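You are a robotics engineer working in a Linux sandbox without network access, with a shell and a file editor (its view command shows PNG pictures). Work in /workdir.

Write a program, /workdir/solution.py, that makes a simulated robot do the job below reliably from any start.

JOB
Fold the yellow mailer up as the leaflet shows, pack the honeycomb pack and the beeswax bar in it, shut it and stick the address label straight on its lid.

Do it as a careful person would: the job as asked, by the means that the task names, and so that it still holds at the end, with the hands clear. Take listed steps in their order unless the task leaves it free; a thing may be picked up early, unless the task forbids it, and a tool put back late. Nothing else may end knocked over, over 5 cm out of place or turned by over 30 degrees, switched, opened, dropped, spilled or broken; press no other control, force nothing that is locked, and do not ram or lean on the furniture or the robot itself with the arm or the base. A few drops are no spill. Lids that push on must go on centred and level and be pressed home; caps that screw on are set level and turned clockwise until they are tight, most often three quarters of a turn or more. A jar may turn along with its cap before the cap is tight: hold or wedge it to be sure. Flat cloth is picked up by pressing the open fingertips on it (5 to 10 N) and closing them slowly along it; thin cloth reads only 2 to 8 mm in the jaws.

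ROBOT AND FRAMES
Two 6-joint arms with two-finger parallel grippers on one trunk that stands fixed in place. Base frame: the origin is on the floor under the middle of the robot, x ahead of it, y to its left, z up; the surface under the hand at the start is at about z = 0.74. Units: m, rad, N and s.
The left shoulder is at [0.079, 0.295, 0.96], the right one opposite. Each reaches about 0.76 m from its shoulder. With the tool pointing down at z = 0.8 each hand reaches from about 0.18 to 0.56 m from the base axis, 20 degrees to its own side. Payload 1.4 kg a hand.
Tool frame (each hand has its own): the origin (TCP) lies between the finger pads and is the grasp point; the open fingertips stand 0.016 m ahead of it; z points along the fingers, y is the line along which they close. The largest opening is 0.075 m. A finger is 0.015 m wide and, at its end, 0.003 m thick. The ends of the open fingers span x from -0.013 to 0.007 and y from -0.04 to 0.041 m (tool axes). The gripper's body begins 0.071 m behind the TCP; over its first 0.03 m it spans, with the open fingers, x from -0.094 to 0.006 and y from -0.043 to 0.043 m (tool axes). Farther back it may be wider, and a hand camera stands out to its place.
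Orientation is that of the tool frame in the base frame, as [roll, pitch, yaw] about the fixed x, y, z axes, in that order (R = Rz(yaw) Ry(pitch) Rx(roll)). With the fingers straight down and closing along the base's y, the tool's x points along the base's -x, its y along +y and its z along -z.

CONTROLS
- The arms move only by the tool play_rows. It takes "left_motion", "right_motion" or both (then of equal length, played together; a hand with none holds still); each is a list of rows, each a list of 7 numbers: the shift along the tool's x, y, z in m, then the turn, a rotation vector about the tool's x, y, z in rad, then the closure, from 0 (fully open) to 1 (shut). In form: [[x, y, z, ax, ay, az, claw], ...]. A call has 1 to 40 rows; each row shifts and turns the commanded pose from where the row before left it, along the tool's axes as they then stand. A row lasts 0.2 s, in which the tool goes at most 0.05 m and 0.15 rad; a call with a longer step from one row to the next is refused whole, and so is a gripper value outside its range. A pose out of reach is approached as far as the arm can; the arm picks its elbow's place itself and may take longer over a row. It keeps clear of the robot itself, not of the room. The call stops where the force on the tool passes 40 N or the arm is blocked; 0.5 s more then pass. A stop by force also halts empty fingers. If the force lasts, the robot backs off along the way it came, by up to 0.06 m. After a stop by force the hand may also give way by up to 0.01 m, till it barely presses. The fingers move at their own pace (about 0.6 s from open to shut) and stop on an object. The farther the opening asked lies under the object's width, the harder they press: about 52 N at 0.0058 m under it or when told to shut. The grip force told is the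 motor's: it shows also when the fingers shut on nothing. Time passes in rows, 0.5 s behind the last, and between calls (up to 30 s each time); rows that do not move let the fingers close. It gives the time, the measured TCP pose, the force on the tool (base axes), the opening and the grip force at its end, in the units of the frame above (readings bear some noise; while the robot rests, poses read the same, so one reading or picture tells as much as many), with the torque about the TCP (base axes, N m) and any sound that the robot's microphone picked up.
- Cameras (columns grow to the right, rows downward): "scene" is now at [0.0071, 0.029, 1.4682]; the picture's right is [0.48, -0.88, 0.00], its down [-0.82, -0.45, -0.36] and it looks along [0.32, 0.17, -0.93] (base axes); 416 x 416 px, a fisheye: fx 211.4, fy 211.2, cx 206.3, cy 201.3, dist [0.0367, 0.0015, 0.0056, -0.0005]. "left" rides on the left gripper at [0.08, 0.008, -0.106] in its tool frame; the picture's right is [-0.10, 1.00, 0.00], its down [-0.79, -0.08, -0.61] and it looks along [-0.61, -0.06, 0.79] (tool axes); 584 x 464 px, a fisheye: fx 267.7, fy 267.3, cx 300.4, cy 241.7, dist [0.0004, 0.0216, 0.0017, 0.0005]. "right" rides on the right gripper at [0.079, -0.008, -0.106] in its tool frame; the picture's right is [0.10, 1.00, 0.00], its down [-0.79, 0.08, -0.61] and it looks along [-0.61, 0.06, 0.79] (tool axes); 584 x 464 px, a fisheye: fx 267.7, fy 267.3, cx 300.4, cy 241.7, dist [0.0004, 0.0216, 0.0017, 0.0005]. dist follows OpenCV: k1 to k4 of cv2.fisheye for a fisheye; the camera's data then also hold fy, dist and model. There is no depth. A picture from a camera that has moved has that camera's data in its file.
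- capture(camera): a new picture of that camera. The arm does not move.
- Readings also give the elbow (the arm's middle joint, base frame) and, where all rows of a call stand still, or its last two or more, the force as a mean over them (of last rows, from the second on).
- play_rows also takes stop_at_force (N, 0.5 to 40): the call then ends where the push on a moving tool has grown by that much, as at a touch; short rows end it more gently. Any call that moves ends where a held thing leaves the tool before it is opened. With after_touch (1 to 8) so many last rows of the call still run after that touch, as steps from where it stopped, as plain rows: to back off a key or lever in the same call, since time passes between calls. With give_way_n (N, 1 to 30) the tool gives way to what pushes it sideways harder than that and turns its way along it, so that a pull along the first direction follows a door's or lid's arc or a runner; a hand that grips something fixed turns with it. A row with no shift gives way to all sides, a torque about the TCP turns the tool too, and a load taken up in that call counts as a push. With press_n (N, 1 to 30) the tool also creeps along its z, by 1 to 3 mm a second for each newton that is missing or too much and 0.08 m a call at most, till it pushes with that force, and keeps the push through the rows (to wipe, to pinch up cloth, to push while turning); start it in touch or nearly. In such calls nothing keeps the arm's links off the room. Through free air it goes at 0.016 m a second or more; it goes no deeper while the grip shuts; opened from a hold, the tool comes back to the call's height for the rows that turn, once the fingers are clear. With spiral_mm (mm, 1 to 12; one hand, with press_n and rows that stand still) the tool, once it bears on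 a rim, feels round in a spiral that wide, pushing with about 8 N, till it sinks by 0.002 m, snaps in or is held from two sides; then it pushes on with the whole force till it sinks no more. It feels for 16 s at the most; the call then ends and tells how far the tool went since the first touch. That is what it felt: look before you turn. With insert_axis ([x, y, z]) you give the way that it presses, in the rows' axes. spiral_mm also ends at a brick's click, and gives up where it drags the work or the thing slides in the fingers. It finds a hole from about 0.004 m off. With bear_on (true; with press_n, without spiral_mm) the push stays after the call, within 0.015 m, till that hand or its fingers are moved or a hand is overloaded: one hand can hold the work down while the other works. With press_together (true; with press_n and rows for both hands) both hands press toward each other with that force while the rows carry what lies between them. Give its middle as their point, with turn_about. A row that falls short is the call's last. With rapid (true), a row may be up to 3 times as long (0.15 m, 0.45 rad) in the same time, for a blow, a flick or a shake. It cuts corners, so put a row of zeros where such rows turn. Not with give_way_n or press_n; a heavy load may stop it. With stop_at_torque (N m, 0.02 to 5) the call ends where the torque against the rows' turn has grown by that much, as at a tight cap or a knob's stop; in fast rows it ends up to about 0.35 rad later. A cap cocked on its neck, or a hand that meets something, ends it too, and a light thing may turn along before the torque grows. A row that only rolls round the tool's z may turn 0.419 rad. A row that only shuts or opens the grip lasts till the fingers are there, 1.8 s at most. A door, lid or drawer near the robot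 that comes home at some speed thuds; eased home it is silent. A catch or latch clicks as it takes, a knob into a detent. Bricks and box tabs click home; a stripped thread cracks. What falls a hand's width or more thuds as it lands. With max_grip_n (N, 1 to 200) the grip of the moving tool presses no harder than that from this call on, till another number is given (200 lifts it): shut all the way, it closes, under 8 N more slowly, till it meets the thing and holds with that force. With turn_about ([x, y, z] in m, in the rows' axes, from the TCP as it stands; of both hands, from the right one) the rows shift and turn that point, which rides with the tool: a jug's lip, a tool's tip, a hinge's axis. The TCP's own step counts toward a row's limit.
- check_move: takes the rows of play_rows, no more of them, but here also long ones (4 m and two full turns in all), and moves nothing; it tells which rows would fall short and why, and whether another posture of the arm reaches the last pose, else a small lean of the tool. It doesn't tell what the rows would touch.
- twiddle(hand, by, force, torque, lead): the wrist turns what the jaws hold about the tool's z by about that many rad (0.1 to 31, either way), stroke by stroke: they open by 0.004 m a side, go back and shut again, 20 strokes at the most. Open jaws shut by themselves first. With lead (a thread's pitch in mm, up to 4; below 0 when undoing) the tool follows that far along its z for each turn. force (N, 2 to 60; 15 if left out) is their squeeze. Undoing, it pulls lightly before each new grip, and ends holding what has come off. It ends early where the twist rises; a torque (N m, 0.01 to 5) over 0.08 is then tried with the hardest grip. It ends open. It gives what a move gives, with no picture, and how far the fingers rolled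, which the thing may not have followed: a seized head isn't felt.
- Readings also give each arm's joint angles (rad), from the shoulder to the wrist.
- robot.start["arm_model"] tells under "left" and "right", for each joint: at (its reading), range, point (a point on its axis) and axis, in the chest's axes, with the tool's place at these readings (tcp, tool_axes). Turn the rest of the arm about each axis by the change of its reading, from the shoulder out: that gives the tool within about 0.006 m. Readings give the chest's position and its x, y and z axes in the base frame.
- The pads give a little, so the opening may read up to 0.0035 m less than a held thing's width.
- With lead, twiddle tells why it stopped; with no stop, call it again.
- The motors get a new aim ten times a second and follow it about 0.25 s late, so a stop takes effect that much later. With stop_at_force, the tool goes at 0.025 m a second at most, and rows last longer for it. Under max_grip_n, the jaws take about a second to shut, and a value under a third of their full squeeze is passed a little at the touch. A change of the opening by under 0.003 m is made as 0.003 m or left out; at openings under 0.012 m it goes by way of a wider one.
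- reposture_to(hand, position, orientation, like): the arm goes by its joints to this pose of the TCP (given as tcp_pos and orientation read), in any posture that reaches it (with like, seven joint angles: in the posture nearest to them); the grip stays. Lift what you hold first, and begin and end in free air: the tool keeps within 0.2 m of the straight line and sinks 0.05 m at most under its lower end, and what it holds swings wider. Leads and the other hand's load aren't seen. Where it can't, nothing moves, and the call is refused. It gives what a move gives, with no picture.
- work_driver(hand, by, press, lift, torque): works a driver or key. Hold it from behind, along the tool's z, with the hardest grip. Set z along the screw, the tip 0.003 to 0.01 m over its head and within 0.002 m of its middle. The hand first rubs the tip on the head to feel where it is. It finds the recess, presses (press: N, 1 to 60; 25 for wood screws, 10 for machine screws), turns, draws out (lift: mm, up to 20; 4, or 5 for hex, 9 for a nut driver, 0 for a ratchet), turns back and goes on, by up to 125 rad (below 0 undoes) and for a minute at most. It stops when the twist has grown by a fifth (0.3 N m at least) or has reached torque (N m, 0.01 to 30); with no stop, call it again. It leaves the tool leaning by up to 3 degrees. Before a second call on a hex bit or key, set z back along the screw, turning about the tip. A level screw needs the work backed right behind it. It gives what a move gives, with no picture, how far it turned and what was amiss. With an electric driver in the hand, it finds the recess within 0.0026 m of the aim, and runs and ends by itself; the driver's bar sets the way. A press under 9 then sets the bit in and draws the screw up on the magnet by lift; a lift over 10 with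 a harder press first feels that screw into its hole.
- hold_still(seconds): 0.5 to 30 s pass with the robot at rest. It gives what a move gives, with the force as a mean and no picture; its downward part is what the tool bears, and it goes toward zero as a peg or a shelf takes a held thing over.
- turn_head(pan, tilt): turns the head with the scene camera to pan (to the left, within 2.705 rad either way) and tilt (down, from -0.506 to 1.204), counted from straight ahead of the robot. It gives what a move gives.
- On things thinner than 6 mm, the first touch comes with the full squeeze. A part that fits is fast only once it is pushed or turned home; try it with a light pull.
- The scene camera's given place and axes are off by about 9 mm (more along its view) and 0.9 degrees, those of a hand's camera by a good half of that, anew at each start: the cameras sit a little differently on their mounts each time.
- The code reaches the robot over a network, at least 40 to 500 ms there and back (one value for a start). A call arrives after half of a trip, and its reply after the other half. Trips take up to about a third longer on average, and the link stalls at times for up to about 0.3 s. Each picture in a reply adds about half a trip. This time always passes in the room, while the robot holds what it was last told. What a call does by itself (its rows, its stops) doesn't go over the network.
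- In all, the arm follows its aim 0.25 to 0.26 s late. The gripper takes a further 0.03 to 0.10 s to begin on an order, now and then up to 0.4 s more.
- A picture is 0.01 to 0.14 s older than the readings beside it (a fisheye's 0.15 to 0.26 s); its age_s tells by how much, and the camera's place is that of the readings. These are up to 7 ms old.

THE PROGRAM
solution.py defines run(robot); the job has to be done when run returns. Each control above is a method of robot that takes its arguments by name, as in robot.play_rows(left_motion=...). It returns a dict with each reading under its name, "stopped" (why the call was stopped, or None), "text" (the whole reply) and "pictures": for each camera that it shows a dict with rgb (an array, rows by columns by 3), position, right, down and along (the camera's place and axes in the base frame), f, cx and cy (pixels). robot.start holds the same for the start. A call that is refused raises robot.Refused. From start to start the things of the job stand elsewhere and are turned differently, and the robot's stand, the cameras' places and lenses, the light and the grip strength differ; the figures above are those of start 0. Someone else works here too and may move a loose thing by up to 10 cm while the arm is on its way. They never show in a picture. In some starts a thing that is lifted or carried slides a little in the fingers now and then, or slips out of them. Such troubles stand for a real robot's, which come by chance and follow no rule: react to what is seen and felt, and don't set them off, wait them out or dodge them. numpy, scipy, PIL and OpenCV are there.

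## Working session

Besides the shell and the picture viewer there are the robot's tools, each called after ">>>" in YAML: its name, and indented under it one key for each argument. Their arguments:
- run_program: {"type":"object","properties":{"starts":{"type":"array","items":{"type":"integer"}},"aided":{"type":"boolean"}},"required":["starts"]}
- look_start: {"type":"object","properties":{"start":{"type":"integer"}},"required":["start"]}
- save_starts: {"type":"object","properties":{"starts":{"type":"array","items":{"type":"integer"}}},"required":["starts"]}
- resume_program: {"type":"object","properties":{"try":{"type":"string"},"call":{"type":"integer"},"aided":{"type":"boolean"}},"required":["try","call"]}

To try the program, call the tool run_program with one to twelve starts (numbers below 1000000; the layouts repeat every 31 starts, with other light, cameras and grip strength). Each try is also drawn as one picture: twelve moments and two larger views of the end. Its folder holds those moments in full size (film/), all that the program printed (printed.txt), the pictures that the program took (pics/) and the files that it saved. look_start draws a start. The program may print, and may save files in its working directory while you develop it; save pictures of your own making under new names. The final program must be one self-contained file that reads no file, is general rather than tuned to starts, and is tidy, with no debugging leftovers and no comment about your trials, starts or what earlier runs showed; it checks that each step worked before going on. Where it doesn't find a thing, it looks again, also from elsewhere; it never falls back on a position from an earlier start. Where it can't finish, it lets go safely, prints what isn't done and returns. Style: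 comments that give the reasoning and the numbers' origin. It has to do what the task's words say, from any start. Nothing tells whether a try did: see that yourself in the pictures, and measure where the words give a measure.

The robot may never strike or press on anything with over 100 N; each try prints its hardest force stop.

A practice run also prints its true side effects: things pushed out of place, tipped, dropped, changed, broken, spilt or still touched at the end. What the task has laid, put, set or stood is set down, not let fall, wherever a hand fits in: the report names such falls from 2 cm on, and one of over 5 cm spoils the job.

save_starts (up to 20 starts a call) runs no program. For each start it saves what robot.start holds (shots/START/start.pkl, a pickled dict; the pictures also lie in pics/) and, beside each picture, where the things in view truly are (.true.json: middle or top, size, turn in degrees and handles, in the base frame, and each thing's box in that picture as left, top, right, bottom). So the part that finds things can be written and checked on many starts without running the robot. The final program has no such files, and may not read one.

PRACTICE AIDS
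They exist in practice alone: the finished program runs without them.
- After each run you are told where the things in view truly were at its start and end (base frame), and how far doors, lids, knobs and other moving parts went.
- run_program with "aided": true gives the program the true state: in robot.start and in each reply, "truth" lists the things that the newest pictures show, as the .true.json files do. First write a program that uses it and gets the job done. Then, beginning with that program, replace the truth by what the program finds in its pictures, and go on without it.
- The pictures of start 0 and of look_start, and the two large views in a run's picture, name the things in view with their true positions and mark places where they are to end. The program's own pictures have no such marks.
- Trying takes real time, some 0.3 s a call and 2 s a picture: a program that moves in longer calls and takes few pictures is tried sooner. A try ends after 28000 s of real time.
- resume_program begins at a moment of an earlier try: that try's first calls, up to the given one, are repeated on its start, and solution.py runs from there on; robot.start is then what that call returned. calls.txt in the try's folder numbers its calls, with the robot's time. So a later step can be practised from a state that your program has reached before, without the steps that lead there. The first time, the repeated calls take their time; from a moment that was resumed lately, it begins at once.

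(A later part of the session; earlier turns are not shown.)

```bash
        for turn, lean, pitch, back in qmc.Halton(4, seed=len(self.eyes.sights)).random(300):
            R = rz(out + 160 * turn - 80) @ tool(Y, -X, 70 * lean - 35, 45 * pitch)
            aim = Aim(middle - R @ (unit([-0.35, 0, 1]) * (0.22 + 0.11 * back) + [0.08, 0, -0.122]), R, 1)
            q = arm.posture(aim)
            if q is not None and aim.p[2] > TABLE + 0.07 and room.at(q, 1) >= 1:
                chosen.append((q, aim))
                if len(chosen) == count:
                    break
        while chosen:
            chosen.sort(key=lambda choice: np.abs(choice[0] - arm.q_goal).max())
            yield chosen.pop(0)[1]

    def calibrate(self, count):
        """The readings are some degrees off. The blank's known outline, seen from many postures, tells by how much."""
        eyes, todo, view = self.eyes, list(HANDS), self.look()
        eyes.blanks.append(self.box)
        eyes.sight(view)
        for _ in range(5):
            hand, before, first = todo[0], self.box, len(eyes.sights)
            for aim in self.viewpoints(hand, count):
                self.travel(hand, aim, rest=1)
                eyes.sight(eyes.view(hand))
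            view = self.look()
            # the pictures count only if the blank has lain still meanwhile
            if near(before, self.box, 0.004, 1) and len(eyes.sights) >= first + count // 2:
                todo.pop(0)
            else:
                del eyes.sights[first:]
                eyes.blanks.append(self.box)
            eyes.sight(view)
            if not todo:
                eyes.calibrate()
                for arm in self.arms.values():
                    arm.aim = arm.aim_at(arm.q_goal, arm.aim.claw)
                self.box = eyes.blanks[-1]
                return
        raise Unfinished("the hands' cameras did not see the blank well")
EOF
cat > p_job.py <<'EOF'


GOODS = ("bar", "pack")
# Card creeps under load: in this many seconds a fold that is held has set as far as it will.
SETTLE = 7.0
# friction of card on the table
SLIDING = 0.5


def sprung(angle):
    """Where a crease comes to rest after a fold to this angle. A right angle thus takes a fold of about 160 degrees."""
    return max(0.6 * (angle - 13), 0)


class Job(Worker):
    """The steps of the job. Places on the mailer are in its own axes, in mm."""

    def __init__(self, robot):
        super().__init__(robot)
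        self.stations, self.route = {}, None
        # the farthest that the lid and the tuck flap have been folded
        self.most = {"lid": 0, "tuck": 0}

    def steps(self):
        """The ears are folded while the walls beside them leave room for a hand; the order is otherwise the leaflet's."""
        fold = lambda panel, action, *args: lambda: self.attempt(panel, action, *args)
        return [("find the things", self.survey),
                ("slide the blank into reach", self.prepare),
                ("fold the right back ear", fold("right back ear", self.back_ear, "right")),
                ("fold the front wall", fold("front", self.front)),
                ("fold the left front ear", fold("left front ear", self.front_ear, "left")),
                ("fold the left back ear", fold("left back ear", self.back_ear, "left")),
                ("fold the right front ear", fold("right front ear", self.front_ear, "right")),
                ("lift the left side's edge", fold(None, self.crack_side, "left")),
                ("lift the right side's edge", fold(None, self.crack_side, "right")),
                ("raise the back wall and lock the left side", fold("left outer", self.left_wall)),
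                ("lock the right side", fold("right outer", self.right_wall)),
                ("pack the goods", self.pack),
                ("fold the right wing", fold("right wing", self.wing, "right")),
                ("fold the left wing", fold("left wing", self.wing, "left")),
                ("fold the tuck flap", fold(None, self.tuck)),
                ("shut the lid", fold(None, self.close)),
                ("stick the label on", self.label)]

    def attempt(self, panel, action, *args):
        """Do a step, look whether its panel stands, and try again if not."""
        for _ in range(4):
            try:
                action(*args)
                trouble = None
            except Upset as upset:
                trouble = upset
            self.look(*[panel] * (panel is not None))
            if panel and self.box.angles[panel] < 70:
                trouble = trouble or "the card has sprung back"
            if trouble is None:
                return
            print("RETRY", trouble, panel and self.box.angles[panel])  # dev
        raise Unfinished(trouble)

    # ---- making room

    def survey(self):
        for hand in HANDS:
            self.rig.anchor(hand)
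        self.rig.robot.turn_head(pan=0, tilt=1.2)
        self.calibrate(8)
        view = self.look()
        for name in THINGS:
            self.find(name, view)
        self.table = table = Table(view, [self.box, *self.things.values()])
        fixed, loose = [self.things["feeder"], self.things["label"]], [self.things[name] for name in GOODS]
        # both hands reach all folds with the mailer 0.39 to 0.44 m ahead; the left hand does most at the lid
        flat = table.station(FLAT_WORK, fixed, loose, (0.4, 0), (0.03, 0.08))
        self.stations = {"flat": flat, "roll": table.station(ROLL_WORK, fixed, [], (flat.x, flat.y), (0.03, 0.05)),
                         "lid": table.station(LID_WORK, fixed, [], (0.39, 0.07), (0.02, 0.02))}
        self.route = Route(table, fixed, loose, flat)
        self.planned(view)  # dev

    def prepare(self):
        """The errors of the readings change with the posture, so they are measured once more where the work is done."""
        self.attempt(None, self.bring, 0.008, 2.5)
        self.calibrate(6)

    def clear_way(self):
        """Goods that lie where the blank or the hands have to go are set down farther out."""
        used = [body for box in self.route.poses(self.box) for body in box.bodies()]
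        used += [placed(work, box) for work, box in zip((FLAT_WORK[len(BLANK):], ROLL_WORK, LID_WORK), self.stations.values())]
        used, shoulder = distance(fill(used)), self.arms["left"].point[0, :2]
        for name in sorted(GOODS, key=lambda name: -self.things[name].y):
            thing = self.things[name]
            if look_up(used, thing.points()).min() < 0.012:
                others = self.table.clearance([other for key, other in self.things.items() if key != name])
                room = np.minimum.reduce([used - 0.07, others - 0.08, self.table.inside - 0.065, np.zeros_like(used)])
                reach = np.maximum(np.abs(np.linalg.norm(RASTER - shoulder, axis=2) - 0.35) - 0.06, 0) + np.maximum(0.29 - RASTER[..., 0], 0)
                cost = 20 * (reach - room) + np.linalg.norm(RASTER - [thing.x, thing.y], axis=2)
                self.shift(name, thing.at(*RASTER.reshape(-1, 2)[cost.argmin()], 0), 0.015)

    def bring(self, metres=0.025, degrees=6):
        """Slide the blank to its station, stroke by stroke, unless it lies that near it."""
        for _ in range(14):
            self.clear_way()
            if near(self.box, self.stations["flat"], metres, degrees):
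                return
            poses = self.route.poses(self.box)
            # the rest of the way in equal strokes of up to 60 degrees or 18 cm
            strokes = np.ceil((len(poses) - 1) / 6)
            self.drag(poses[:int(np.ceil((len(poses) - 1) / strokes)) + 1])
            self.look()
        raise Unfinished("the blank could not be slid into place")

    def drag(self, poses, force=8.0):
        """Slide the blank through some poses. One hand's fingertips cannot turn it, so both hands press, far apart."""
        tracks = np.array([placed(self.box.spots(), box) for box in poses])
        free = self.table.clearance([self.things["feeder"], self.things["label"]])
        spare = np.minimum(look_up(self.table.inside, tracks).min(0) - 0.02, look_up(free, tracks).min(0) - 0.09)
        cost = {}
        for hand, arm in self.arms.items():
            # an upright hand works from 0.27 to 0.46 m from its shoulder; farther out it has to lean
            reach = np.linalg.norm((tracks - arm.point[0])[..., :2], axis=2)
            short = np.minimum.reduce([spare, reach.min(0) - 0.27, tracks[..., 0].min(0) - 0.28, spare * 0])
            cost[hand] = np.maximum(reach.max(0) - 0.46, 0) ** 2 * 8 - 10 * short
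        between = (tracks[:, :, None, 1] - tracks[:, None, :, 1]).min(0)
        score = np.minimum(between, 0.22) - 0.1 * between - cost["left"][:, None] - cost["right"]
        paths = {}
        for hand, spot in zip(HANDS, np.unravel_index(np.argmax(score), score.shape)):
            turns = [tool(SIGN[hand] * Y, -X, 15, pitch) for pitch in range(0, 51, 3)]
            paths[hand] = self.room(hand, beside=[]).best([Aim(p, R, 1, corner(R)) for p in tracks[:, spot]] for R in turns)
        for hand in HANDS:
            self.travel(hand, paths[hand][0].but(UP * 0.02))
        if self.eyes.view().misses(self.box):
            return
        self.rig.move({hand: [path[0].but(-UP * 0.002), path[0].but(push=-UP * force)] for hand, path in paths.items()}, step=0.01)

        def pull(a, b):
            # the table's friction is fed forward, or the soft arms would trail by a centimetre or two; the fingers bend by 4 mm more
            way = (b.p - a.p) / max(np.linalg.norm(b.p - a.p), 0.002)
            return b.but(way * 0.004, push=(SLIDING * way - UP) * force)

        self.rig.move({hand: [pull(a, b) for a, b in zip(path, path[1:])] for hand, path in paths.items()}, step=0.012, rest=1)
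        self.box = goal = poses[-1]
        self.show("dragged", *HANDS)  # dev
        # the card creeps under the fingertips and falls a tenth behind; on the last stroke the hands go on by what is missing
        ends = {hand: path[-1] for hand, path in paths.items()}
        for _ in range(3 * near(goal, self.stations["flat"], 0.001, 0.1)):
            if not self.glance(self.eyes.view()) or near(self.box, goal, 0.004, 1.2) or not near(self.box, goal, 0.04, 15):
                break
            before, ends = ends, {hand: aim.but(p=goal.p(*self.box.local(aim.p))) for hand, aim in ends.items()}
            self.rig.move({hand: [pull(before[hand], aim)] for hand, aim in ends.items()}, step=0.008, rest=1)
            self.box = goal
        self.rig.move({hand: [aim.but(push=-UP * force), aim, aim.but(UP * 0.03)] for hand, aim in ends.items()})

    # ---- folds that begin flat on the table

    def hold(self, hand, spots, work, folds=()):
        """Pin the card to the table at one of some spots, leaning so as to leave room for the other hand's aims (work)
        and for the card on its way (folds). 18 N give the card a hold of 9 N on the table."""
        poses = self.pressing(hand, [self.box.p(*spot, CARD) for spot in spots])
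        # a later spot in the list counts as 8 degrees more of lean
        ranked = sorted(((np.degrees(np.arccos(-aim.R[2, 2])) + 8 * k, aim) for aims in poses for k, aim in enumerate(aims)), key=lambda pair: pair[0])
        aim = self.room(hand, folds, work).best([aim for _, aim in ranked], lambda aim: [aim, aim.but(UP * 0.02)])
        print("hold", self.box.local(aim.p), aim.R[:, 2], aim.R[:, 0])  # dev
        self.travel(hand, aim.but(UP * 0.02))
        self.confirm()
        self.press(hand, aim, 18)

    def against(self, hand, *path, **options):
        """Push along the table while the hand that holds the card pushes back as hard, so that the card stays put."""
        other = self.arms[OTHER[hand]].aim
        back = [other.but(push=np.r_[-aim.push[:2], other.push[2]]) for aim in path]
        self.rig.move({hand: path, OTHER[hand]: back}, **options)

    def swing(self, hand, name, hinge, camera, least, marks):
        """Gives aims for the outer finger of the half open hand along an arc about a crease that lies on the table. They push
        toward the crease (push) and round it (drive). The hand is pitched just enough to reach the arc's marks."""
        hinge, out, camera = self.box.p(*hinge, CARD / 2), self.box.R @ [*PANELS[name][2], 0], self.box.R @ camera

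        def arc(pitch, angle, radius, push=0.0, lean=10, opening=30, drive=0.0):
            R = tool(-out, camera, lean, pitch)
            c, s = np.cos(np.radians(angle)), np.sin(np.radians(angle))
            along, normal = out * c + UP * s, out * s - UP * c
            return Aim(hinge + (along * radius + normal * CARD / 2) / 1000, R, claw(opening), fingertip(R, out, opening), -along * push - normal * drive)

        return partial(arc, self.room(hand, beside=[], but=[name]).best(range(least, 51, 3), lambda pitch: [arc(pitch, *mark) for mark in marks]))

    def crack(self, hand, arc, length, top, push):
        """A flat panel leaves no gap for a finger. Its edge is lifted by friction, which sets the crease by about 10 degrees.
        Gives the table's height as the finger has felt it."""
        arm, start = self.arms[hand], arc(0, length + 6)
        self.travel(hand, start.but(UP * 0.025))
        for push in push * np.array([1, 1.25, 1.5]):
            self.rig.go(hand, start.but(UP * 0.02), start.but(UP * 0.012), start.but(UP * 0.003), start.but(-UP * 0.002), step=0.006, rest=1)
            level = UP * (arm.where()[2] - start.p[2])
            # the finger stays on the table while the push grows, or it would ride over the edge
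            self.against(hand, *[arc(0, length - 1, push).but(level - UP * deep / 1000) for deep in (2.2, 2.0, 1.7, 1.4, 1.1)])
            self.show("pushed", hand, OTHER[hand])  # dev
            self.against(hand, arc(0, length - 1, push).but(level),
                         *[arc(a, length - 1, push).but(level + UP * (0.001 + a / 12000)) for a in np.linspace(5, top, 7)])
            self.show("cracked", hand)  # dev
            # with no edge to bear on, the push carries the finger on
            slipped = (arm.where() - arm.aim.p) @ unit(arm.aim.push) > 0.0085
            self.against(hand, arc(top, length + 7).but(level), arc(top / 2, length + 9).but(level))
            if not slipped:
                return level
        raise Upset("the finger slips off the card's edge")

    def over_fold(self, hand, name, arc, radius, angle, drive):
        """The finger, once under a panel, takes it over the top, holds it there, and lets it come back."""
        path = [arc(a, radius, 0, np.clip(32 - a / 5, 10, 20), 30, drive) for a in np.linspace(60, angle, 9)]
        self.against(hand, arc(48, radius - 1, 1, 20, 30, drive), *path, step=0.012)
        self.show("folded", hand)  # dev
        self.rig.wait(SETTLE)
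        self.against(hand, *[arc(a, radius + 2) for a in np.linspace(angle - 10, 70, 5)], step=0.02)
        self.rig.go(hand, self.arms[hand].aim.but(UP * 0.03))
        self.box.angles[name] = 90

    def back_ear(self, side):
        self.bring()
        s, name, length, radius, angle = SIGN[side], side + " back ear", 53.8, 42, 157
        marks = [(0, length + 7, 0, 20), (45, radius, 0, 20), (90, radius), (130, radius), (angle, radius)]
        arc, level = self.swing(side, name, (s * 94.7, 82), -Y, 10, marks), np.zeros(3)
        self.hold(OTHER[side], [(-s * 55, 25), (-s * 70, 30)], [arc(*mark) for mark in marks], [{name: a} for a in np.linspace(0, angle, 16)])
        if self.box.angles[name] < 20:
            # an upright blade meets the edge with its whole end, which grips best
            level = self.crack(side, self.swing(side, name, (s * 94.7, 82), -Y, 0, [(0, length + 9), (42, length)]), length, 42, 8)
        else:
            self.travel(side, arc(0, length + 12, 0, 20).but(UP * 0.03))
        self.rig.go(side, arc(0, length + 5, 0, 20).but(level + UP * 0.002), step=0.008, rest=1)
        self.against(side, *[arc(a, length - 4 - a / 4, 3.5, 20).but(level + UP * 0.002) for a in range(0, 37, 6)], step=0.01)
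        self.show("raised", side)  # dev
        self.over_fold(side, name, arc, radius, angle, 0)

    def crack_side(self, side):
        """The finger takes the inner wall's edge between its two tabs."""
        self.bring()
        s, marks = SIGN[side], [(0, 70), (52, 61)]
        arc = self.swing(side, side + " inner", (s * 157, -7), -Y, 0, marks)
        self.hold(OTHER[side], [(-s * 20, 5), (-s * 40, 22)], [arc(*mark) for mark in marks])
        self.crack(side, arc, 61, 52, 11)
        self.rig.go(side, self.arms[side].aim.but(UP * 0.02))
        self.box.angles[side + " top"] = 10

    def on_ear(self, side, back, pitch, opening):
        """The hand astride a back ear that is folded in, with the back wall at some angle."""
        name = side + " back ear"
        p = self.box.on(name, (SIGN[side] * 130.7, 93, 0), {"back": back, name: 90})[0]
        return Aim(p, self.box.R @ tool(X, -Y, 0, pitch), claw(opening))

    def least_pitch(self, side):
        return self.room(side, beside=[], but=[side + " back ear"]).best(range(0, 31, 3), lambda pitch: [self.on_ear(side, 0, pitch, 30)])

    def crack_front(self):
        """The front wall's crease is too stiff for a lift by friction. So the left hand pins the wall to the table,
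        and the right hand swings all the rest of the blank up by an ear."""
        box, angle = self.box, 42
        ear, hinge = self.on_ear("right", 0, self.least_pitch("right"), 30), box.p(0, -59, CARD / 2)
        turn = lambda a: rot(box.R @ X * np.radians(a))
        tipped = lambda *angles: [ear.but(claw=1).turned(hinge, turn(a)) for a in np.linspace(*angles)]
        self.hold("left", [(-15, -81)], tipped(0, angle, 3), [(placed(FACES["floor"], box) - hinge) @ turn(angle + 5).T + hinge])
        self.pinch("right", ear)
        pin = self.arms["left"].aim.but(push=np.zeros(3))
        self.rig.go("right", *tipped(0, angle, 13), step=0.012, rest=12)
        self.show("tipped", "left", "right")  # dev
        # the pin goes before the blank is laid back, or the crease would be bent flat again
        self.rig.go("right", *tipped(angle, 20, 4), step=0.02)
        self.rig.go("left", pin, pin.but(UP * 0.035))
        self.rig.go("right", *tipped(20, 0, 4), step=0.015)
        box.angles["front"] = 16
        self.let_go("right")
        self.look()

    def front(self):
        self.bring()
        if self.box.angles["front"] < 15:
            self.crack_front()
            self.bring()
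        radius, angle = 45.5, 152
        marks = [(0, 64, 0, 25, 50), (0, radius, 0, 25, 50), (45, radius, 0, 20), (90, radius), (130, radius), (angle, radius)]
        arc = self.swing("left", "front", (-62, -59), -X, 18, marks)
        self.hold("right", [(40, 22), (60, 22)], [arc(*mark) for mark in marks], [{"front": a} for a in np.linspace(0, angle, 16)])
        self.travel("left", arc(*marks[0]).but(UP * 0.029))
        self.rig.go("left", arc(*marks[0]).but(UP * 0.004), step=0.01)
        self.against("left", arc(0, radius + 2, 1, 25, 50).but(UP * 0.004), step=0.008)
        self.against("left", *[arc(a, radius, 3, 25 - a / 8, 50 - a / 2, min(a / 5, 3)).but(UP * 0.003) for a in range(0, 37, 6)], step=0.01)
        self.show("raised", "left")  # dev
        # the crease yields at about 180 N mm, which is 4 N at the finger
        self.over_fold("left", "front", arc, radius, angle, 4)

    def front_ear(self, side):
        """The ear stands in the air, so the hand pinches it and turns it with the wrist. The wall is held a little short
        of upright, which keeps the ear's lower edge off the floor."""
        self.bring()
        box, s, name, last = self.box, SIGN[side], side + " front ear", 156

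        def aim(angle, opening=0):
            p, R = box.on(name, (s * 130.7, -96, 0), {"front": 87, name: angle})
            x, z = R[:, 0] * -s, R[:, 1]
            return Aim(p, np.c_[x, cross(z, x), z], claw(opening))

        # the wrist's range may not reach back to the ear's angle; the closing jaws then turn the ear the first bit
        now = box.angles[name] - 3
        astride = lambda angle: aim(angle, 45).but(p=aim(now).p)
        first = self.room(side, beside=[], but=[name, "front"]).best(np.arange(now, now + 43, 3), lambda angle: [astride(angle)])
        work = [astride(first)] + [aim(angle, 15) for angle in np.linspace(30, last, 13)]
        self.hold(OTHER[side], [(-s * 40, 22), (-s * 60, 22)], work, [{name: 45}, {name: 90}])
        self.pinch(side, astride(first), shut=aim(first))
        for angles in ((first, 90), (90, last)):
            self.rig.go(side, *[aim(angle) for angle in np.linspace(*angles, 7)], step=0.01, turn=0.14)
            self.show("ear", side)  # dev
            self.check_pinch(side)
            box.angles[name] = sprung(angles[1])
        self.rig.wait(SETTLE)
        self.rig.go(side, *[aim(angle) for angle in np.linspace(last, 90, 6)], step=0.015, turn=0.14)
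        box.angles[name] = 90
        self.let_go(side, 0.03)

    # ---- the side walls

    def raise_back(self):
        """A pinch is rigid and the wrist tilts only so far, so the hands take turns at the ears. The right one ends holding."""
        box, least = self.box, max(self.least_pitch(side) for side in HANDS)
        turns = int(np.ceil((90 - box.angles["back"]) / (52 - least)))
        turn, side = (90 - box.angles["back"]) / turns, HANDS[turns % 2]
        first = max(least, 47 - turn)
        for _ in range(turns):
            back = box.angles["back"]
            self.pinch(side, self.on_ear(side, back, first, 30))
            self.stow(OTHER[side])
            self.rig.go(side, *[self.on_ear(side, back + b, first + b, 0).but(push=-UP * 5) for b in np.linspace(0, turn, 9)], step=0.012)
            box.angles["back"] = back + turn
            self.show("up", side)  # dev
            self.check_pinch(side)
            side = OTHER[side]

    def bear_down(self, hand):
        """A hand that pinches a side of the box presses it down, and twists so as to press the far side down too."""
        aim = self.arms[hand].aim
        self.rig.go(hand, aim.but(R=rot(self.box.R @ Y * -SIGN[hand] * 0.06) @ aim.R, push=-UP * 10), rest=1)
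        self.show("bear", hand)  # dev

    def roll(self, side):
        """Curl a side's three panels up and over the ears, and squeeze them till the tabs click into the floor's slots."""
        box, s, arm = self.box, SIGN[side], self.arms[side]

        def aim(x, z, lean, opening):
            R = box.R @ tool(-s * X, -Y, lean, 30)
            return Aim(box.p(s * x, -14, z), R, claw(opening), fingertip(R, box.R @ (-s * X), opening))

        self.travel(side, aim(232, 34, 35, 0))
        self.rig.go(side, aim(227, 7, 35, 0), step=0.012)
        # The inner fingertip goes under the lifted edge and up the outer wall. Over the top the jaws open, so that
        # it rides down the inner wall while the outer finger keeps the outer wall upright.
        path = [(213, 7, 35, 0), (206, 22, 35, 0), (194, 35, 35, 0), (178, 47, 35, 0), (150, 68, 38, 0), (120, 82, 40, 15), (98, 84, 40, 35),
                (78, 78, 40, 50), (64, 62, 40, 52), (60, 48, 30, 46), (59, 34, 15, 42), (61, 24, 0, 39), (73, 15, 0, 27)]
        for part in (path[:4], path[4:8], path[8:]):  # dev
            self.rig.go(side, *[aim(*at) for at in part], step=0.008); self.show(str(part[-1][:2]), side)  # dev
        #final self.rig.go(side, *[aim(*at) for at in path], step=0.008)
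        clicks = self.rig.clicks
        for z in (10, 8, 8):
            # only a pinch low down brings the tabs over the slots; three layers of card then read under 10.5 mm
            self.rig.go(side, aim(76, z + 1, 0, 26), aim(94.5, z, 0, 0), step=0.004, rest=3, max_grip_n=200)
            self.show("shut", side)  # dev
            if arm.width < 0.0105:
                # a light grip lets the fingers slide, and they wipe the inner wall down into the slots
                self.rig.go(side, aim(94.5, z, 0, 0), rest=2, max_grip_n=7)
                self.rig.go(side, aim(94.5, 4, 0, 0).but(push=arm.aim.R[:, 2] * 18), step=0.004, rest=2)
                self.show("wiped", side)  # dev
                self.rig.go(side, aim(94.5, 6, 0, 0))
                if self.rig.clicks > clicks:
                    break
        self.rig.go(side, aim(82, 7, 0, 25), rest=2, max_grip_n=200)
        self.rig.go(side, aim(82, 75, 0, 25), rest=1)
        box.angles.update({f"{side} {name}": 90 for name in ("outer", "top", "inner")})
        if self.rig.clicks > clicks:
            # the fingertips' long edge goes across the wall's top and presses its high inner edge down
            top = Aim(box.p(s * 92, -10, 60), box.R @ tool(Y, s * X), 1)
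            self.rig.go(side, top.but(UP * 0.013), rest=1)
            self.press(side, top, 15)

    def left_wall(self):
        """The back wall would spring back, so it is held till the left side has locked its ear in."""
        if self.box.angles["back"] == 0:
            self.bring()
        try:
            self.raise_back()
            self.bear_down("right")
            self.roll("left")
        finally:
            self.stow()
            self.look("left outer", "back")

    def carry(self, goal):
        """Pinch the left wall, and slide the box by it."""
        on_wall = lambda box: Aim(box.p(-94.5, -20, 34), box.R @ tool(X, -Y, 0, 30), claw(35))
        self.pinch("left", on_wall(self.box), 0.045)
        self.rig.go("left", on_wall(goal).but(claw=1), step=0.012, turn=0.05, rest=1)
        self.box = self.box.at(goal.x, goal.y, goal.yaw)
        self.show("carried", "left")  # dev

    def right_wall(self):
        """The hand needs more room for this than for the flat work, so the box may first have to get away from the feeder."""
        self.carry(self.stations["roll"])
        self.bear_down("left")
        self.glance(self.eyes.view())
        self.roll("right")

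    def centre(self):
        """Bring the box to where the goods go in and the lid is worked on."""
        if not near(self.box, self.stations["lid"], 0.025, 6):
            self.carry(self.stations["lid"])
            self.look()

    # ---- the goods

    def grips(self, thing, opening):
        """Ways to hold a thing across its width, by pitch and by the side the camera is on."""
        return {(pitch, way): Aim(thing.p(0, 0, 7), rz(thing.yaw) @ tool(Y, way * X, 0, pitch), claw(opening), TIP + [0.006, 0, 0])
                for pitch in range(0, 41, 8) for way in (1, -1)}

    def nudge(self, name):
        """Draw a thing that no grip reaches toward the middle of the left arm's range, with a fingertip on its top."""
        thing, shoulder = self.things[name], self.arms["left"].point[0]
        top = thing.p(0, 0, thing.size[2])
        free = np.minimum(self.table.clearance([self.box] + [other for key, other in self.things.items() if key != name]), self.table.inside)
        end = min((top + rz(turn) @ X * far for turn in range(0, 360, 15) for far in (0.05, 0.08, 0.11)),
                  key=lambda p: abs(np.linalg.norm((p - shoulder)[:2]) - 0.37) + 0.1 * np.linalg.norm(p - top)
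                  + 5 * max(0.05 - look_up(free, np.linspace(top, p, 8)[3:]).min(), 0))
        over, start, stop, off = self.room("left", but=[name]).best(self.pressing("left", [top + UP * 0.025, top, end, end + UP * 0.025]))
        self.travel("left", over)
        self.press("left", start, 5)
        push = 5 * (SLIDING * unit(end - top) - UP)
        self.rig.go("left", start.but(push=push), stop.but(push=push), stop.but(push=-UP * 5), stop, off, step=0.012)
        self.things[name] = thing.at(*end[:2], thing.yaw)
        self.show("nudged", "left")  # dev

    def take(self, name, goal, over):
        """Grip a thing so that it can be put at the goal. Gives the aim for that, or None."""
        arm, thing = self.arms["left"], self.things[name]
        takes, puts = self.grips(thing, 75), self.grips(goal, thing.size[1] + 10)
        try:
            first, second = self.room("left", but=[name]).best(
                ((a, b) for a in takes for b in puts if a[0] == b[0]),
                lambda pair: [takes[pair[0]], puts[pair[1]], takes[pair[0]].but(UP * 0.045), puts[pair[1]].but(UP * over)], 0.3)
        except Upset:
            self.nudge(name)
            return None
        print("grip", first, second)  # dev
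        # a last look from just above, since the thing may have been moved meanwhile
        self.travel("left", takes[first].but(UP * 0.045), rest=1)
        seen = self.spot(self.eyes.view("left"), name, 0.04)
        if seen is None or not near(seen, thing, 0.02, 15, 180):
            return None
        seen.yaw = thing.yaw + (seen.yaw - thing.yaw + 90) % 180 - 90
        take = self.grips(seen, 75)[first]
        self.rig.go("left", take.but(UP * 0.04), take, step=0.012, rest=1)
        self.rig.go("left", take.but(claw=1), rest=5, max_grip_n=25)
        self.show("taken", "left")  # dev
        if abs(arm.width * 1000 - thing.size[1] + 2) > 5:
            self.rig.go("left", take, take, take, take.but(UP * 0.045), step=0.015, max_grip_n=200)
            return None
        del self.things[name]
        arm.load = (seen.points() - take.tip()) @ take.R + TIP
        return puts[second]

    def shift(self, name, goal, over):
        """Set a thing down at a goal, coming from a height over it."""
        arm = self.arms["left"]
        holds = lambda: arm.width * 1000 > goal.size[1] - 7
        for _ in range(6):
            put = self.take(name, goal, over)
            if put:
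                self.rig.go("left", arm.aim.but(UP * 0.015), step=0.012)
                if holds():
                    self.travel("left", put.but(UP * over, claw=1))
                    self.show("over", "left")  # dev
                if holds():
                    self.rig.go("left", put.but(UP * 0.012, claw=1), step=0.015)
                    self.rig.go("left", put.but(claw=1), step=0.005, rest=1)
                    self.show("down", "left")  # dev
                arm.load = Arm.load
                if holds():
                    self.things[name] = goal
                    self.rig.go("left", put, rest=2, max_grip_n=200)
                    self.rig.go("left", put.but(UP * max(over, 0.04)), step=0.015)
                    return
                self.rig.go("left", arm.aim.but(UP * 0.04), max_grip_n=200)
            self.find(name)
        raise Unfinished(f"the {name} could not be moved")

    def pack(self):
        """The goods lie side by side, lengthwise from front to back, clear of where the wings and the tuck flap come down."""
        for name, x in (("bar", 42), ("pack", -30)):
            self.attempt(None, self.centre)
            spot = self.box.p(x, 4, CARD)
            self.shift(name, Thing(*spot[:2], self.box.yaw + 90, self.things[name].size, spot[2]), 0.072)
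        self.look()

    # ---- the lid

    def on_lid(self, side, x, y, z, opening):
        """The hand comes from its own side, with the blades' sloping edges about upright, astride the plane of the upright lid."""
        return Aim(self.box.p(SIGN[side] * x, y, z), self.box.R @ tool(Y, SIGN[side] * X, 0, 50), claw(opening), TIP - [0.006, 0, 0])

    def wing(self, side):
        """The front finger goes round the wing's crease; the other then lies behind the lid, and the jaws finish the fold."""
        self.centre()
        box, s, holder = self.box, SIGN[side], OTHER[side]

        def aim(angle, force=0.0, reach=35):
            c, n = np.cos(np.radians(angle)), np.sin(np.radians(angle))
            y = 59 - reach * n - CARD / 2
            opening = min(55, 59 + CARD / 2 - y + (167 - angle) / 3.5)
            return self.on_lid(side, 87 + reach * c, y + opening / 2, 136, opening).but(push=box.R @ [-s * n, -c, 0] * force)

        def both(*path):
            # the hand that pinches the lid's top takes up the push and its moment
            grip = self.arms[holder].aim
            back = [grip.but(push=-aim.push, twist=cross(aim.push, aim.p - grip.p)) for aim in path]
            self.rig.move({side: path, holder: back}, step=0.008)
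            self.show("wing", side)  # dev

        self.pinch(holder, self.on_lid(holder, 55, 59, 160, 40), 0.075)
        self.travel(side, aim(-16, 0, 75))
        self.rig.go(side, aim(-35, 0, 43), step=0.015)
        both(aim(-12, 1.5), *[aim(angle, 3) for angle in (8, 35, 65, 95, 120, 140)], aim(155, 2), aim(167, 0, 34))
        self.rig.wait(4)
        both(aim(150, 0, 31), aim(125, 0, 30), aim(100, 0, 30), aim(60, 0, 33), aim(30, 0, 60))
        box.angles[side + " wing"] = 96
        self.let_go(holder, 0.075)

    def hold_rim(self):
        """The right hand bears on the middle of its wall, which loads both corners and so keeps the box from turning."""
        R = self.box.R @ tool(-X, -Y, 30, 10)
        rim = Aim(self.box.p(96, 5, 60), R, 1, corner(R))
        self.travel("right", rim.but(UP * 0.015))
        self.confirm()
        self.press("right", rim, 18)

    def tuck(self):
        """Fold the tuck flap as far as the wrist turns, so that a fingertip can later rest on it."""
        self.centre()
        box, grip = self.box, self.on_lid("left", 45, 59, 205, 40)
        turned = lambda angle: grip.but(claw=1).turned(box.p(0, 59, 174), rot(box.R @ X * np.radians(angle)))
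        self.hold_rim()
        last = self.room("left", but=["tuck"]).best(range(86, 59, -2), lambda angle: [turned(angle)])
        self.pinch("left", grip, 0.04)
        self.rig.go("left", *[turned(angle) for angle in np.linspace(0, last, 10)], step=0.012)
        self.show(f"tuck {last}", "left")  # dev
        self.check_pinch("left")
        self.rig.wait(4)
        self.most["tuck"], box.angles["tuck"] = last + 3, sprung(last + 3)
        self.rig.go("left", *[turned(angle) for angle in np.linspace(last, box.angles["tuck"], 5)], step=0.015)
        self.let_go("left", 0.04)

    def on_tuck(self, place, lid, tuck, off=0.0):
        """The front finger of the open hand on the tuck flap's outside, with the force that holds both creases there.
        place: where along the flap, and the hand's pitch."""
        box, (x, pitch) = self.box, place
        R, angles, moments, levers = box.R @ tool(Y, -X, 15, pitch), {"lid": lid, "tuck": tuck}, [], []
        p = box.on("tuck", (x, 231.7 + 39, -CARD / 2 - off), angles)[0]
        # a crease is a spring from its rest to the farthest that it has been folded, and yields there at about 1 N mm a mm
        for name, strength in (("lid", 0.175), ("tuck", 0.16)):
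            most = max(self.most[name], angles[name], 13)
            moments.append(strength * max(angles[name] - sprung(most), 0) / (most - sprung(most)))
            levers.append(cross(box.R @ X, p - box.on(name, (x, PANELS[name][1][1], 0), angles)[0]))
        return Aim(p, R, claw(72), fingertip(R, box.R @ -Y, 72), np.linalg.lstsq(levers, moments, rcond=None)[0] * (off == 0))

    def on_top(self, place, lid, radius, opening, force=0.0, off=0.0, lean=3):
        """The back finger on the lid's top."""
        p, axes = self.box.on("lid", (place[0], 117 + radius, -CARD / 2 - off), {"lid": lid})
        R = self.box.R @ tool(Y, -X, lean, place[1])
        return Aim(p, R, claw(opening), fingertip(R, self.box.R @ Y, opening), axes[:, 2] * force)

    def resting(self):
        return sprung(self.most["lid"]), sprung(self.most["tuck"])

    def lead(self, place, *stages):
        """The fingertip sticks to the flap by friction, so its place sets both creases, as long as neither is eased.
        The arm is soft, so after each stage the aims are shifted by what the hand has missed."""
        arm, bias = self.arms["left"], np.zeros(3)
        self.rig.go("left", self.on_tuck(place, *self.resting(), 12), rest=1)
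        for stage in ([(*self.resting(), 1), *stages[0]], *stages[1:]):
            aims = [self.on_tuck(place, *angles) for angles in stage]
            self.rig.go("left", *[aim.but(bias) for aim in aims], step=0.008)
            self.show(f"lead {stage[-1]} {bias * 1000 @ self.box.R}", "left")  # dev
            self.most = {name: max(self.most[name], angle) for name, angle in zip(("lid", "tuck"), stage[-1])}
            missed = aims[-1].p - arm.where()
            if missed @ self.box.R @ Y < -0.012:
                self.leave_tuck(place)
                raise Upset("the finger has slipped off the tuck flap")
            bias = np.clip(bias + 0.6 * missed, -0.02, 0.02) * [1, 1, 0]

    def leave_tuck(self, place):
        """Out to the front first and then up, in case the finger has got under the flap."""
        aim, z = self.on_tuck(place, 0, 0, 1), self.box.local(self.arms["left"].where())[2]
        self.rig.go("left", *[aim.but(p=self.box.p(place[0], *at)) for at in ((-92, max(z, 75)), (-92, 165), (-50, 195))], step=0.02, rest=1)
        self.box.angles.update(zip(("lid", "tuck"), self.resting()))

    def soften(self, place):
        """A finger would slip against new creases. So first the flap is folded farther, and then the lid, with the flap outside."""
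        if self.most["tuck"] < 100:
            self.lead(place, [(6, 45, 0.1), (13, 50), (18, 62), (23, 78), (29, 92)], [(38, 106)])
            self.rig.wait(2)
            self.rig.go("left", *[self.on_tuck(place, *at) for at in ((27, 80, 2), (*self.resting(), 3), (*self.resting(), 14))], step=0.015)
        if self.most["lid"] < 80:
            lid, shut = self.resting()[0], lambda lid, force=0, off=0: self.on_top(place, lid, 88, 0, force, off + 3, 0)
            behind = shut(lid, 0, 18)
            self.rig.go("left", behind.but(p=self.box.p(place[0], 45, 225)), rest=2)
            self.rig.go("left", behind.but(UP * 0.04), behind, shut(lid, 0, 4), *[shut(a, 2) for a in np.linspace(lid + 5, 78, 8)], step=0.012)
            self.show("soft", "left")  # dev
            self.rig.wait(6)
            # a fold that is held sets like a quick one that goes 9 degrees farther
            self.most["lid"] = 87
            self.rig.go("left", *[shut(a) for a in np.linspace(72, 45, 4)], shut(45, 0, 45), step=0.02)
            self.rig.go("left", self.on_tuck(place, *self.resting(), 30))

    def close(self):
        """The flap's end passes inside the front wall if it is folded by over 103 degrees when the lid is at 63; 118 leaves 14 mm."""
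        if self.most["lid"] == 0:
            self.centre()
        box = self.box
        self.hold_rim()
        place = self.room("left", but=PANELS).best(itertools.product((15, 5, -5, -15, -25), (15, 25)),
                                                   lambda place: [self.on_tuck(place, *at) for at in ((*self.resting(), 14), (40, 110), (69, 119))])
        print("close", place)  # dev
        self.travel("left", self.on_tuck(place, *self.resting(), 14))
        self.soften(place)
        lid = self.resting()[0]
        self.lead(place, *[[(max(a, lid + 3), b)] for a, b in ((48, 68), (50, 80), (51, 92), (52, 105), (53, 113), (55, 117), (60, 118), (65, 119), (69, 119))])
        # the flap springs against the wall's inside, and the other finger takes the lid over; friction then keeps it down
        self.rig.go("left", self.on_tuck(place, 68, 98, 3), self.on_top(place, 75, 57, 72, 2, 0, 10), self.on_top(place, 78, 60, 72, 3), step=0.008)
        self.show("down", "left")  # dev
        self.stow("right")
        self.rig.go("left", self.on_top(place, 90, 66, 72), self.on_top(place, 90, 66, 72, 10), step=0.005, rest=10)
        self.show("home", "left")  # dev
        self.rig.go("left", self.on_top(place, 90, 66, 72), self.on_top(place, 90, 66, 72, 0, 25), step=0.01)
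        # seen from above, a lid that has sprung up hides in the box's outline; the hand's camera sees it from the side
        self.most["lid"] = 98
        self.leave_tuck(place)
        shut = box.at(box.x, box.y, box.yaw, lid=90, tuck=90)
        view = self.eyes.view("left")
        print("shut?", view.agreement(shut), view.agreement(box))  # dev
        if view.agreement(box) > view.agreement(shut):
            raise Upset("the lid has sprung up again")
        self.box = shut

    # ---- the label

    def on_label(self, label, way, y, z, tilt, opening=0):
        """The hand at a label's free end, pointing along it and down by tilt, one finger over the other."""
        return Aim(label.p(0, y, z), rz(label.yaw) @ tool(Y, way * X, 90 - tilt), claw(opening))

    def address(self):
        """The label's place on the shut lid, as the leaflet shows it."""
        x, y, top = self.box.p(21, 0, 61)
        return Thing(x, y, self.box.yaw, THINGS["label"][0], top)

    def peel(self):
        """The label's end stands out over the feeder's bar: the lower finger goes under it and bends it up, and the hand
        draws it off upward. Gives the side that the camera is on."""
        arm, view = self.arms["right"], self.look()

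        def path(label, way, tilt):
            # the open lower finger is to pass 9 mm clear of the label's end
            low = (16 * np.cos(np.radians(tilt)) - 7) / np.sin(np.radians(tilt))
            aims = [self.on_label(label, way, y, z, tilt, opening) for y, z, opening in
                    ((-24, low, 44), (-23, 8, 22), (-20, 14, 12), (-20, 14, 0), (-23, 28, 0), (-30, 50, 0), (-30, 90, 0))]
            return [aims[0].but(-aims[0].R[:, 2] * 0.04)] + aims

        feeder, label = self.find("feeder", view), self.find("label", view)
        label.yaw += 180 * (rz(label.yaw)[:2, 1] @ [feeder.x - label.x, feeder.y - label.y] < 0)
        way, tilt = self.room("right", but=["label", "feeder"]).best(
            ((way, tilt) for tilt in (45, 50, 40, 55, 35, 60, 65) for way in (1, -1)),
            lambda how: path(label, *how)[::2] + path(label, *how)[-1:] + [self.on_label(self.address(), how[0], -25, 10, 40)])
        print("peel", way, tilt)  # dev
        self.travel("right", path(label, way, tilt)[0], rest=2)
        seen = self.spot(self.eyes.view("right"), "label", 0.04)
        if seen is None or not near(seen, label, 0.015, 10, 180):
            raise Upset("the label is not where it was")
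        seen.yaw = label.yaw + (seen.yaw - label.yaw + 90) % 180 - 90
        aims = path(seen, way, tilt)
        self.rig.go("right", *aims[:2], step=0.012, rest=1)
        for aim in aims[2:4]:
            self.rig.go("right", aim, rest=1)
        # jaws that snap shut would wrench at the part that still sticks
        self.rig.go("right", aims[4], rest=5, max_grip_n=7)
        self.show("shut", "right")  # dev
        self.rig.go("right", *aims[5:], step=0.006, rest=1)
        self.show("peeled", "right")  # dev
        del self.things["label"]
        arm.load = block(np.linspace(-25, 25, 6), (0,), np.linspace(20, 82, 7)) / 1000
        return way

    def lay(self, way):
        """The far end goes down first and sticks; the hand then lowers the rest, and the other hand pins it while the fingers leave."""
        arm, place, tilt = self.arms["right"], self.address(), 40
        # the label in the hand: its shift across, how far it stands out of the fingers, its turn and its droop
        held = np.array([0, 66, 0, 4.0])
        steep = lambda: held[1] * np.sin(np.radians(tilt + held[3])) * 0.97

        def grip(z, hover=0.0):
            # with the far end in its place and the fingers z over the lid; the label bends, which shortens it a little
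            aim = self.on_label(place, way, 40 - np.sqrt(held[1] ** 2 - 1.15 * z * z), z + hover, tilt)
            normal = aim.R[:, 1] * np.sign(aim.R[2, 1])
            return aim.but(place.p(-held[0], 0, 0) - place.p(0, 0, 0), R=rot(normal * -np.radians(held[2])) @ aim.R)

        def sheet(x):
            tip, R = arm.pose()
            normal = R[:, 1] * np.sign(R[2, 1])
            corners = block((-25, 25), (x[1] - 80, x[1]), (0, 0.2)) @ (rz(x[2]) @ rx(-x[3])).T + [x[0], 0, 0]
            return [tip + corners @ [cross(R[:, 2], normal), R[:, 2], normal] / 1000]

        self.travel("right", grip(steep(), 25))
        load, arm.load = arm.load, Arm.load
        turns = [self.box.R @ tool(rz(yaw) @ Y, rz(yaw) @ -X, 0, pitch) for pitch in (30, 40, 50) for yaw in (0, -15, -30)]
        dab = self.room("left", beside=[grip(8).but(claw=claw(14))], but=PANELS).best(
            (Aim(place.p(0, 24, 0), R, 1, TIP + [0.006, 0, 0]) for R in turns), lambda aim: [aim, aim.but(-aim.R[:, 2] * 0.05)])
        arm.load = load
        self.travel("left", dab.but(-dab.R[:, 2] * 0.11 + self.box.R @ Y * 0.02, claw=0), rest=1)
        self.confirm()
        view = self.eyes.view("left")
        change, _, found = view.fit(lambda x: sheet(held + x), [4, 5, 8, 8], "white", (25, 15, 8, 4, 2))
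        held += change
        self.measured(view, sheet(held), held, found)  # dev
        arm.load = Arm.load
        if found < 0.3:
            raise Upset("the label is not in the hand")
        self.rig.go("right", grip(steep(), 15), grip(steep()), grip(25), grip(10), step=0.004, rest=1)
        self.show("laid", "right")  # dev
        self.rig.go("left", dab.but(-dab.R[:, 2] * 0.02), rest=1)
        self.press("left", dab, 12)
        free = arm.aim.but(arm.aim.R[:, 1] * np.sign(arm.aim.R[2, 1]) * 0.006, claw=claw(12))
        self.rig.go("right", free, rest=2)
        self.rig.go("right", free.but(self.box.R @ -Y * 0.04), step=0.004)
        self.show("back", "right")  # dev
        self.stow("right")
        # from the part that sticks outward, so that no blister is left
        for y in (10, -3, -15, -26, -35, 35):
            slack, spot = self.arms["left"].aim.but(push=np.zeros(3)), dab.but(p=place.p(0, y, 0))
            self.rig.go("left", slack, slack.but(UP * 0.014), spot.but(UP * 0.012), step=0.012)
            self.press("left", spot, 10)

    def label(self):
        way = None
        for _ in range(4):
            try:
                if not len(self.arms["right"].load):
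                    way = self.peel()
                self.lay(way)
            except Upset as upset:
                print("RETRY", upset)  # dev
                self.look()
                continue
            view = self.look()
            self.things["label"] = self.address()
            seen = self.spot(view, "label", 0.08)
            if seen and near(seen, self.address(), 0.02, 6, 180):
                return
            raise Unfinished("the label does not lie straight in its place")
        raise Unfinished("the label could not be taken")
EOF
cat > p_run.py <<'EOF'


def run(robot):
    job = Job(robot)
    steps = job.steps()
    for k, (_, step) in enumerate(steps):
        try:
            step()
        except (Upset, Unfinished, robot.Refused) as trouble:
            print(f"Stopped: {trouble}. Not done: {'; '.join(name for name, _ in steps[k:])}.")
            job.stow()
            return
    print("The mailer is folded, packed, shut and labelled.")
EOF
python3 - <<'EOF'
s=open('p_core.py').read()
s=s.replace("import re\nimport time\n","import re\nfrom functools import partial\n")
s=s.replace("UP = np.array([0.0, 0.0, 1.0])","X, Y, UP = np.eye(3)")
s=s.replace('''        self.reply = robot.start
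        self.arms''','''        self.reply, self.clicks = robot.start, 0
        self.arms''')
s=s.replace('''        self.reply = reply
        for arm''','''        self.reply = reply
        self.clicks += (reply.get("heard") or "").count("click")
        for arm''')
s=s.replace('''def claw(opening):''','''def corner(R):
    """The lowest corner of the shut fingertips."""
    return TIP + [0.006, -0.003 * np.sign(R[2, 1]), 0]


def claw(opening):''')
s=s.replace('''            for hand in paths:
                a = self.arms[hand]
                if a.miss > 0.002: print("out of reach", a.name, np.round(a.aim.p * 1000), round(a.miss, 4), np.degrees(a.q_goal))
                a.miss = 0.0
''','''            self.misses(paths)  # dev
''')
s=s.replace('''                print("stopped:", reply["stopped"], [l for l in reply["text"].split("\\n") if "out of reach" in l])''','''                print("stopped:", reply["stopped"], [l for l in reply["text"].split("\\n") if "out of reach" in l])  # dev''')
s=s.replace("        self.miss = 0.0\n","        self.miss = 0.0  # dev\n").replace("        self.miss = max(self.miss, miss)\n","        self.miss = max(self.miss, miss)  # dev\n")
open('p_core.py','w').write(s)
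s=open('p_see.py').read()
s=s.replace('''    def match(self, thing''','''    def agreement(self, box):
        """The area of yellow less that of the table within the mailer's silhouette, in square cm."""
        return self.map("yellow")[self.covers(box)].sum() * CELL ** 2 * 1e4

    def misses(self, thing):
        """Whether over 4 square cm of the table show well inside a thing's silhouette. Hands in the way do not count."""
        return np.sum(self.map("yellow")[~grown(~self.covers(thing), 0.008)] < -0.5) * CELL ** 2 > 4e-4

    def fold(self, box, name):
        """How far a panel is folded: as is thought, unless its silhouette fits a smaller angle better by 5 square cm."""
        gains = {angle: self.agreement(box.at(box.x, box.y, box.yaw, **{name: angle})) for angle in range(0, 70, 5)}
        best = max(gains, key=gains.get)
        print("  fold", name, box.angles[name], best, round(gains[best] - self.agreement(box), 1))  # dev
        return best if gains[best] > self.agreement(box) + 5 else box.angles[name]

    def match(self, thing''')
s=s.replace("        self.found = found\n","").replace("        self.cov = np.linalg.inv(J.T @ J) * np.outer(spread, spread)\n","").replace("reshape(-1, 6)\n","reshape(-1, 6)  # dev\n")
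open('p_see.py','w').write(s)
s=open('p_plan.py').read()
s=s.replace('''    def points(self):
        return self.wall

''','')
open('p_plan.py','w').write(s)
s=open('x_dev.py').read()
s=s.replace("import pickle, os,","import time, pickle, os,")
s=s.replace("Job.show=show","""Job.show=show; Job.tag=''
def misses(rig,paths):
    for hand in paths:
        a=rig.arms[hand]
        if a.miss>0.002: print("out of reach",a.name,np.round(a.aim.p*1000),round(a.miss,4),np.degrees(a.q_goal))
        a.miss=0.0
Rig.misses=misses
def planned(job,view):
    print("stations",[(round(b.x,3),round(b.y,3)) for b in job.stations.values()])
    pickle.dump(dict(lens=view.lens,p=view.p,R=view.R,box=(job.box.x,job.box.y,job.box.yaw),things={n:(t.x,t.y,t.yaw,t.size,t.base) for n,t in job.things.items()}),open('plan.pkl','wb'))
Job.planned=planned""")
s=s.replace("for name,f in stages(job):","for name,(_,f) in zip(NAMES,job.steps()):")
s=s.replace("f()\n            if Dev.true and name","f(); job.show('done')\n            if Dev.true and name")
s=s.replace("if not isinstance(e,Unfinished) else ''","if not isinstance(e,(Unfinished,Upset)) else ''")
s+="NAMES='find bring rbe front lfe lbe rfe lc rc lr rr pack rw lw tuck close label'.split()\n"
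open('x_dev.py','w').write(s)
s=open('mk.py').read()
s=s.replace("'p_ops.py','x_dev.py','e.py'","'p_work.py','p_job.py','x_dev.py'")
s=s.replace('''names=re.findall(r"\\('(\\w+)',",src[src.rindex('return [('):])''','''names=re.search(r"NAMES='(.*?)'",src)[1].split()''')
open('mk.py','w').write(s)
EOF
grep -n "heard" ../runs/050_start5/*.txt | head -3; python3 mk.py find label; python3 -c "import ast;ast.parse(open('../solution.py').read())"; python3 -m pyflakes ../solution.py 2>&1 | head
```

```text
../runs/050_start5/log.txt:141:  >> heard: click, click
../runs/050_start5/log.txt:160:  >> heard: click, click
python3.13: No module named pyflakes
```

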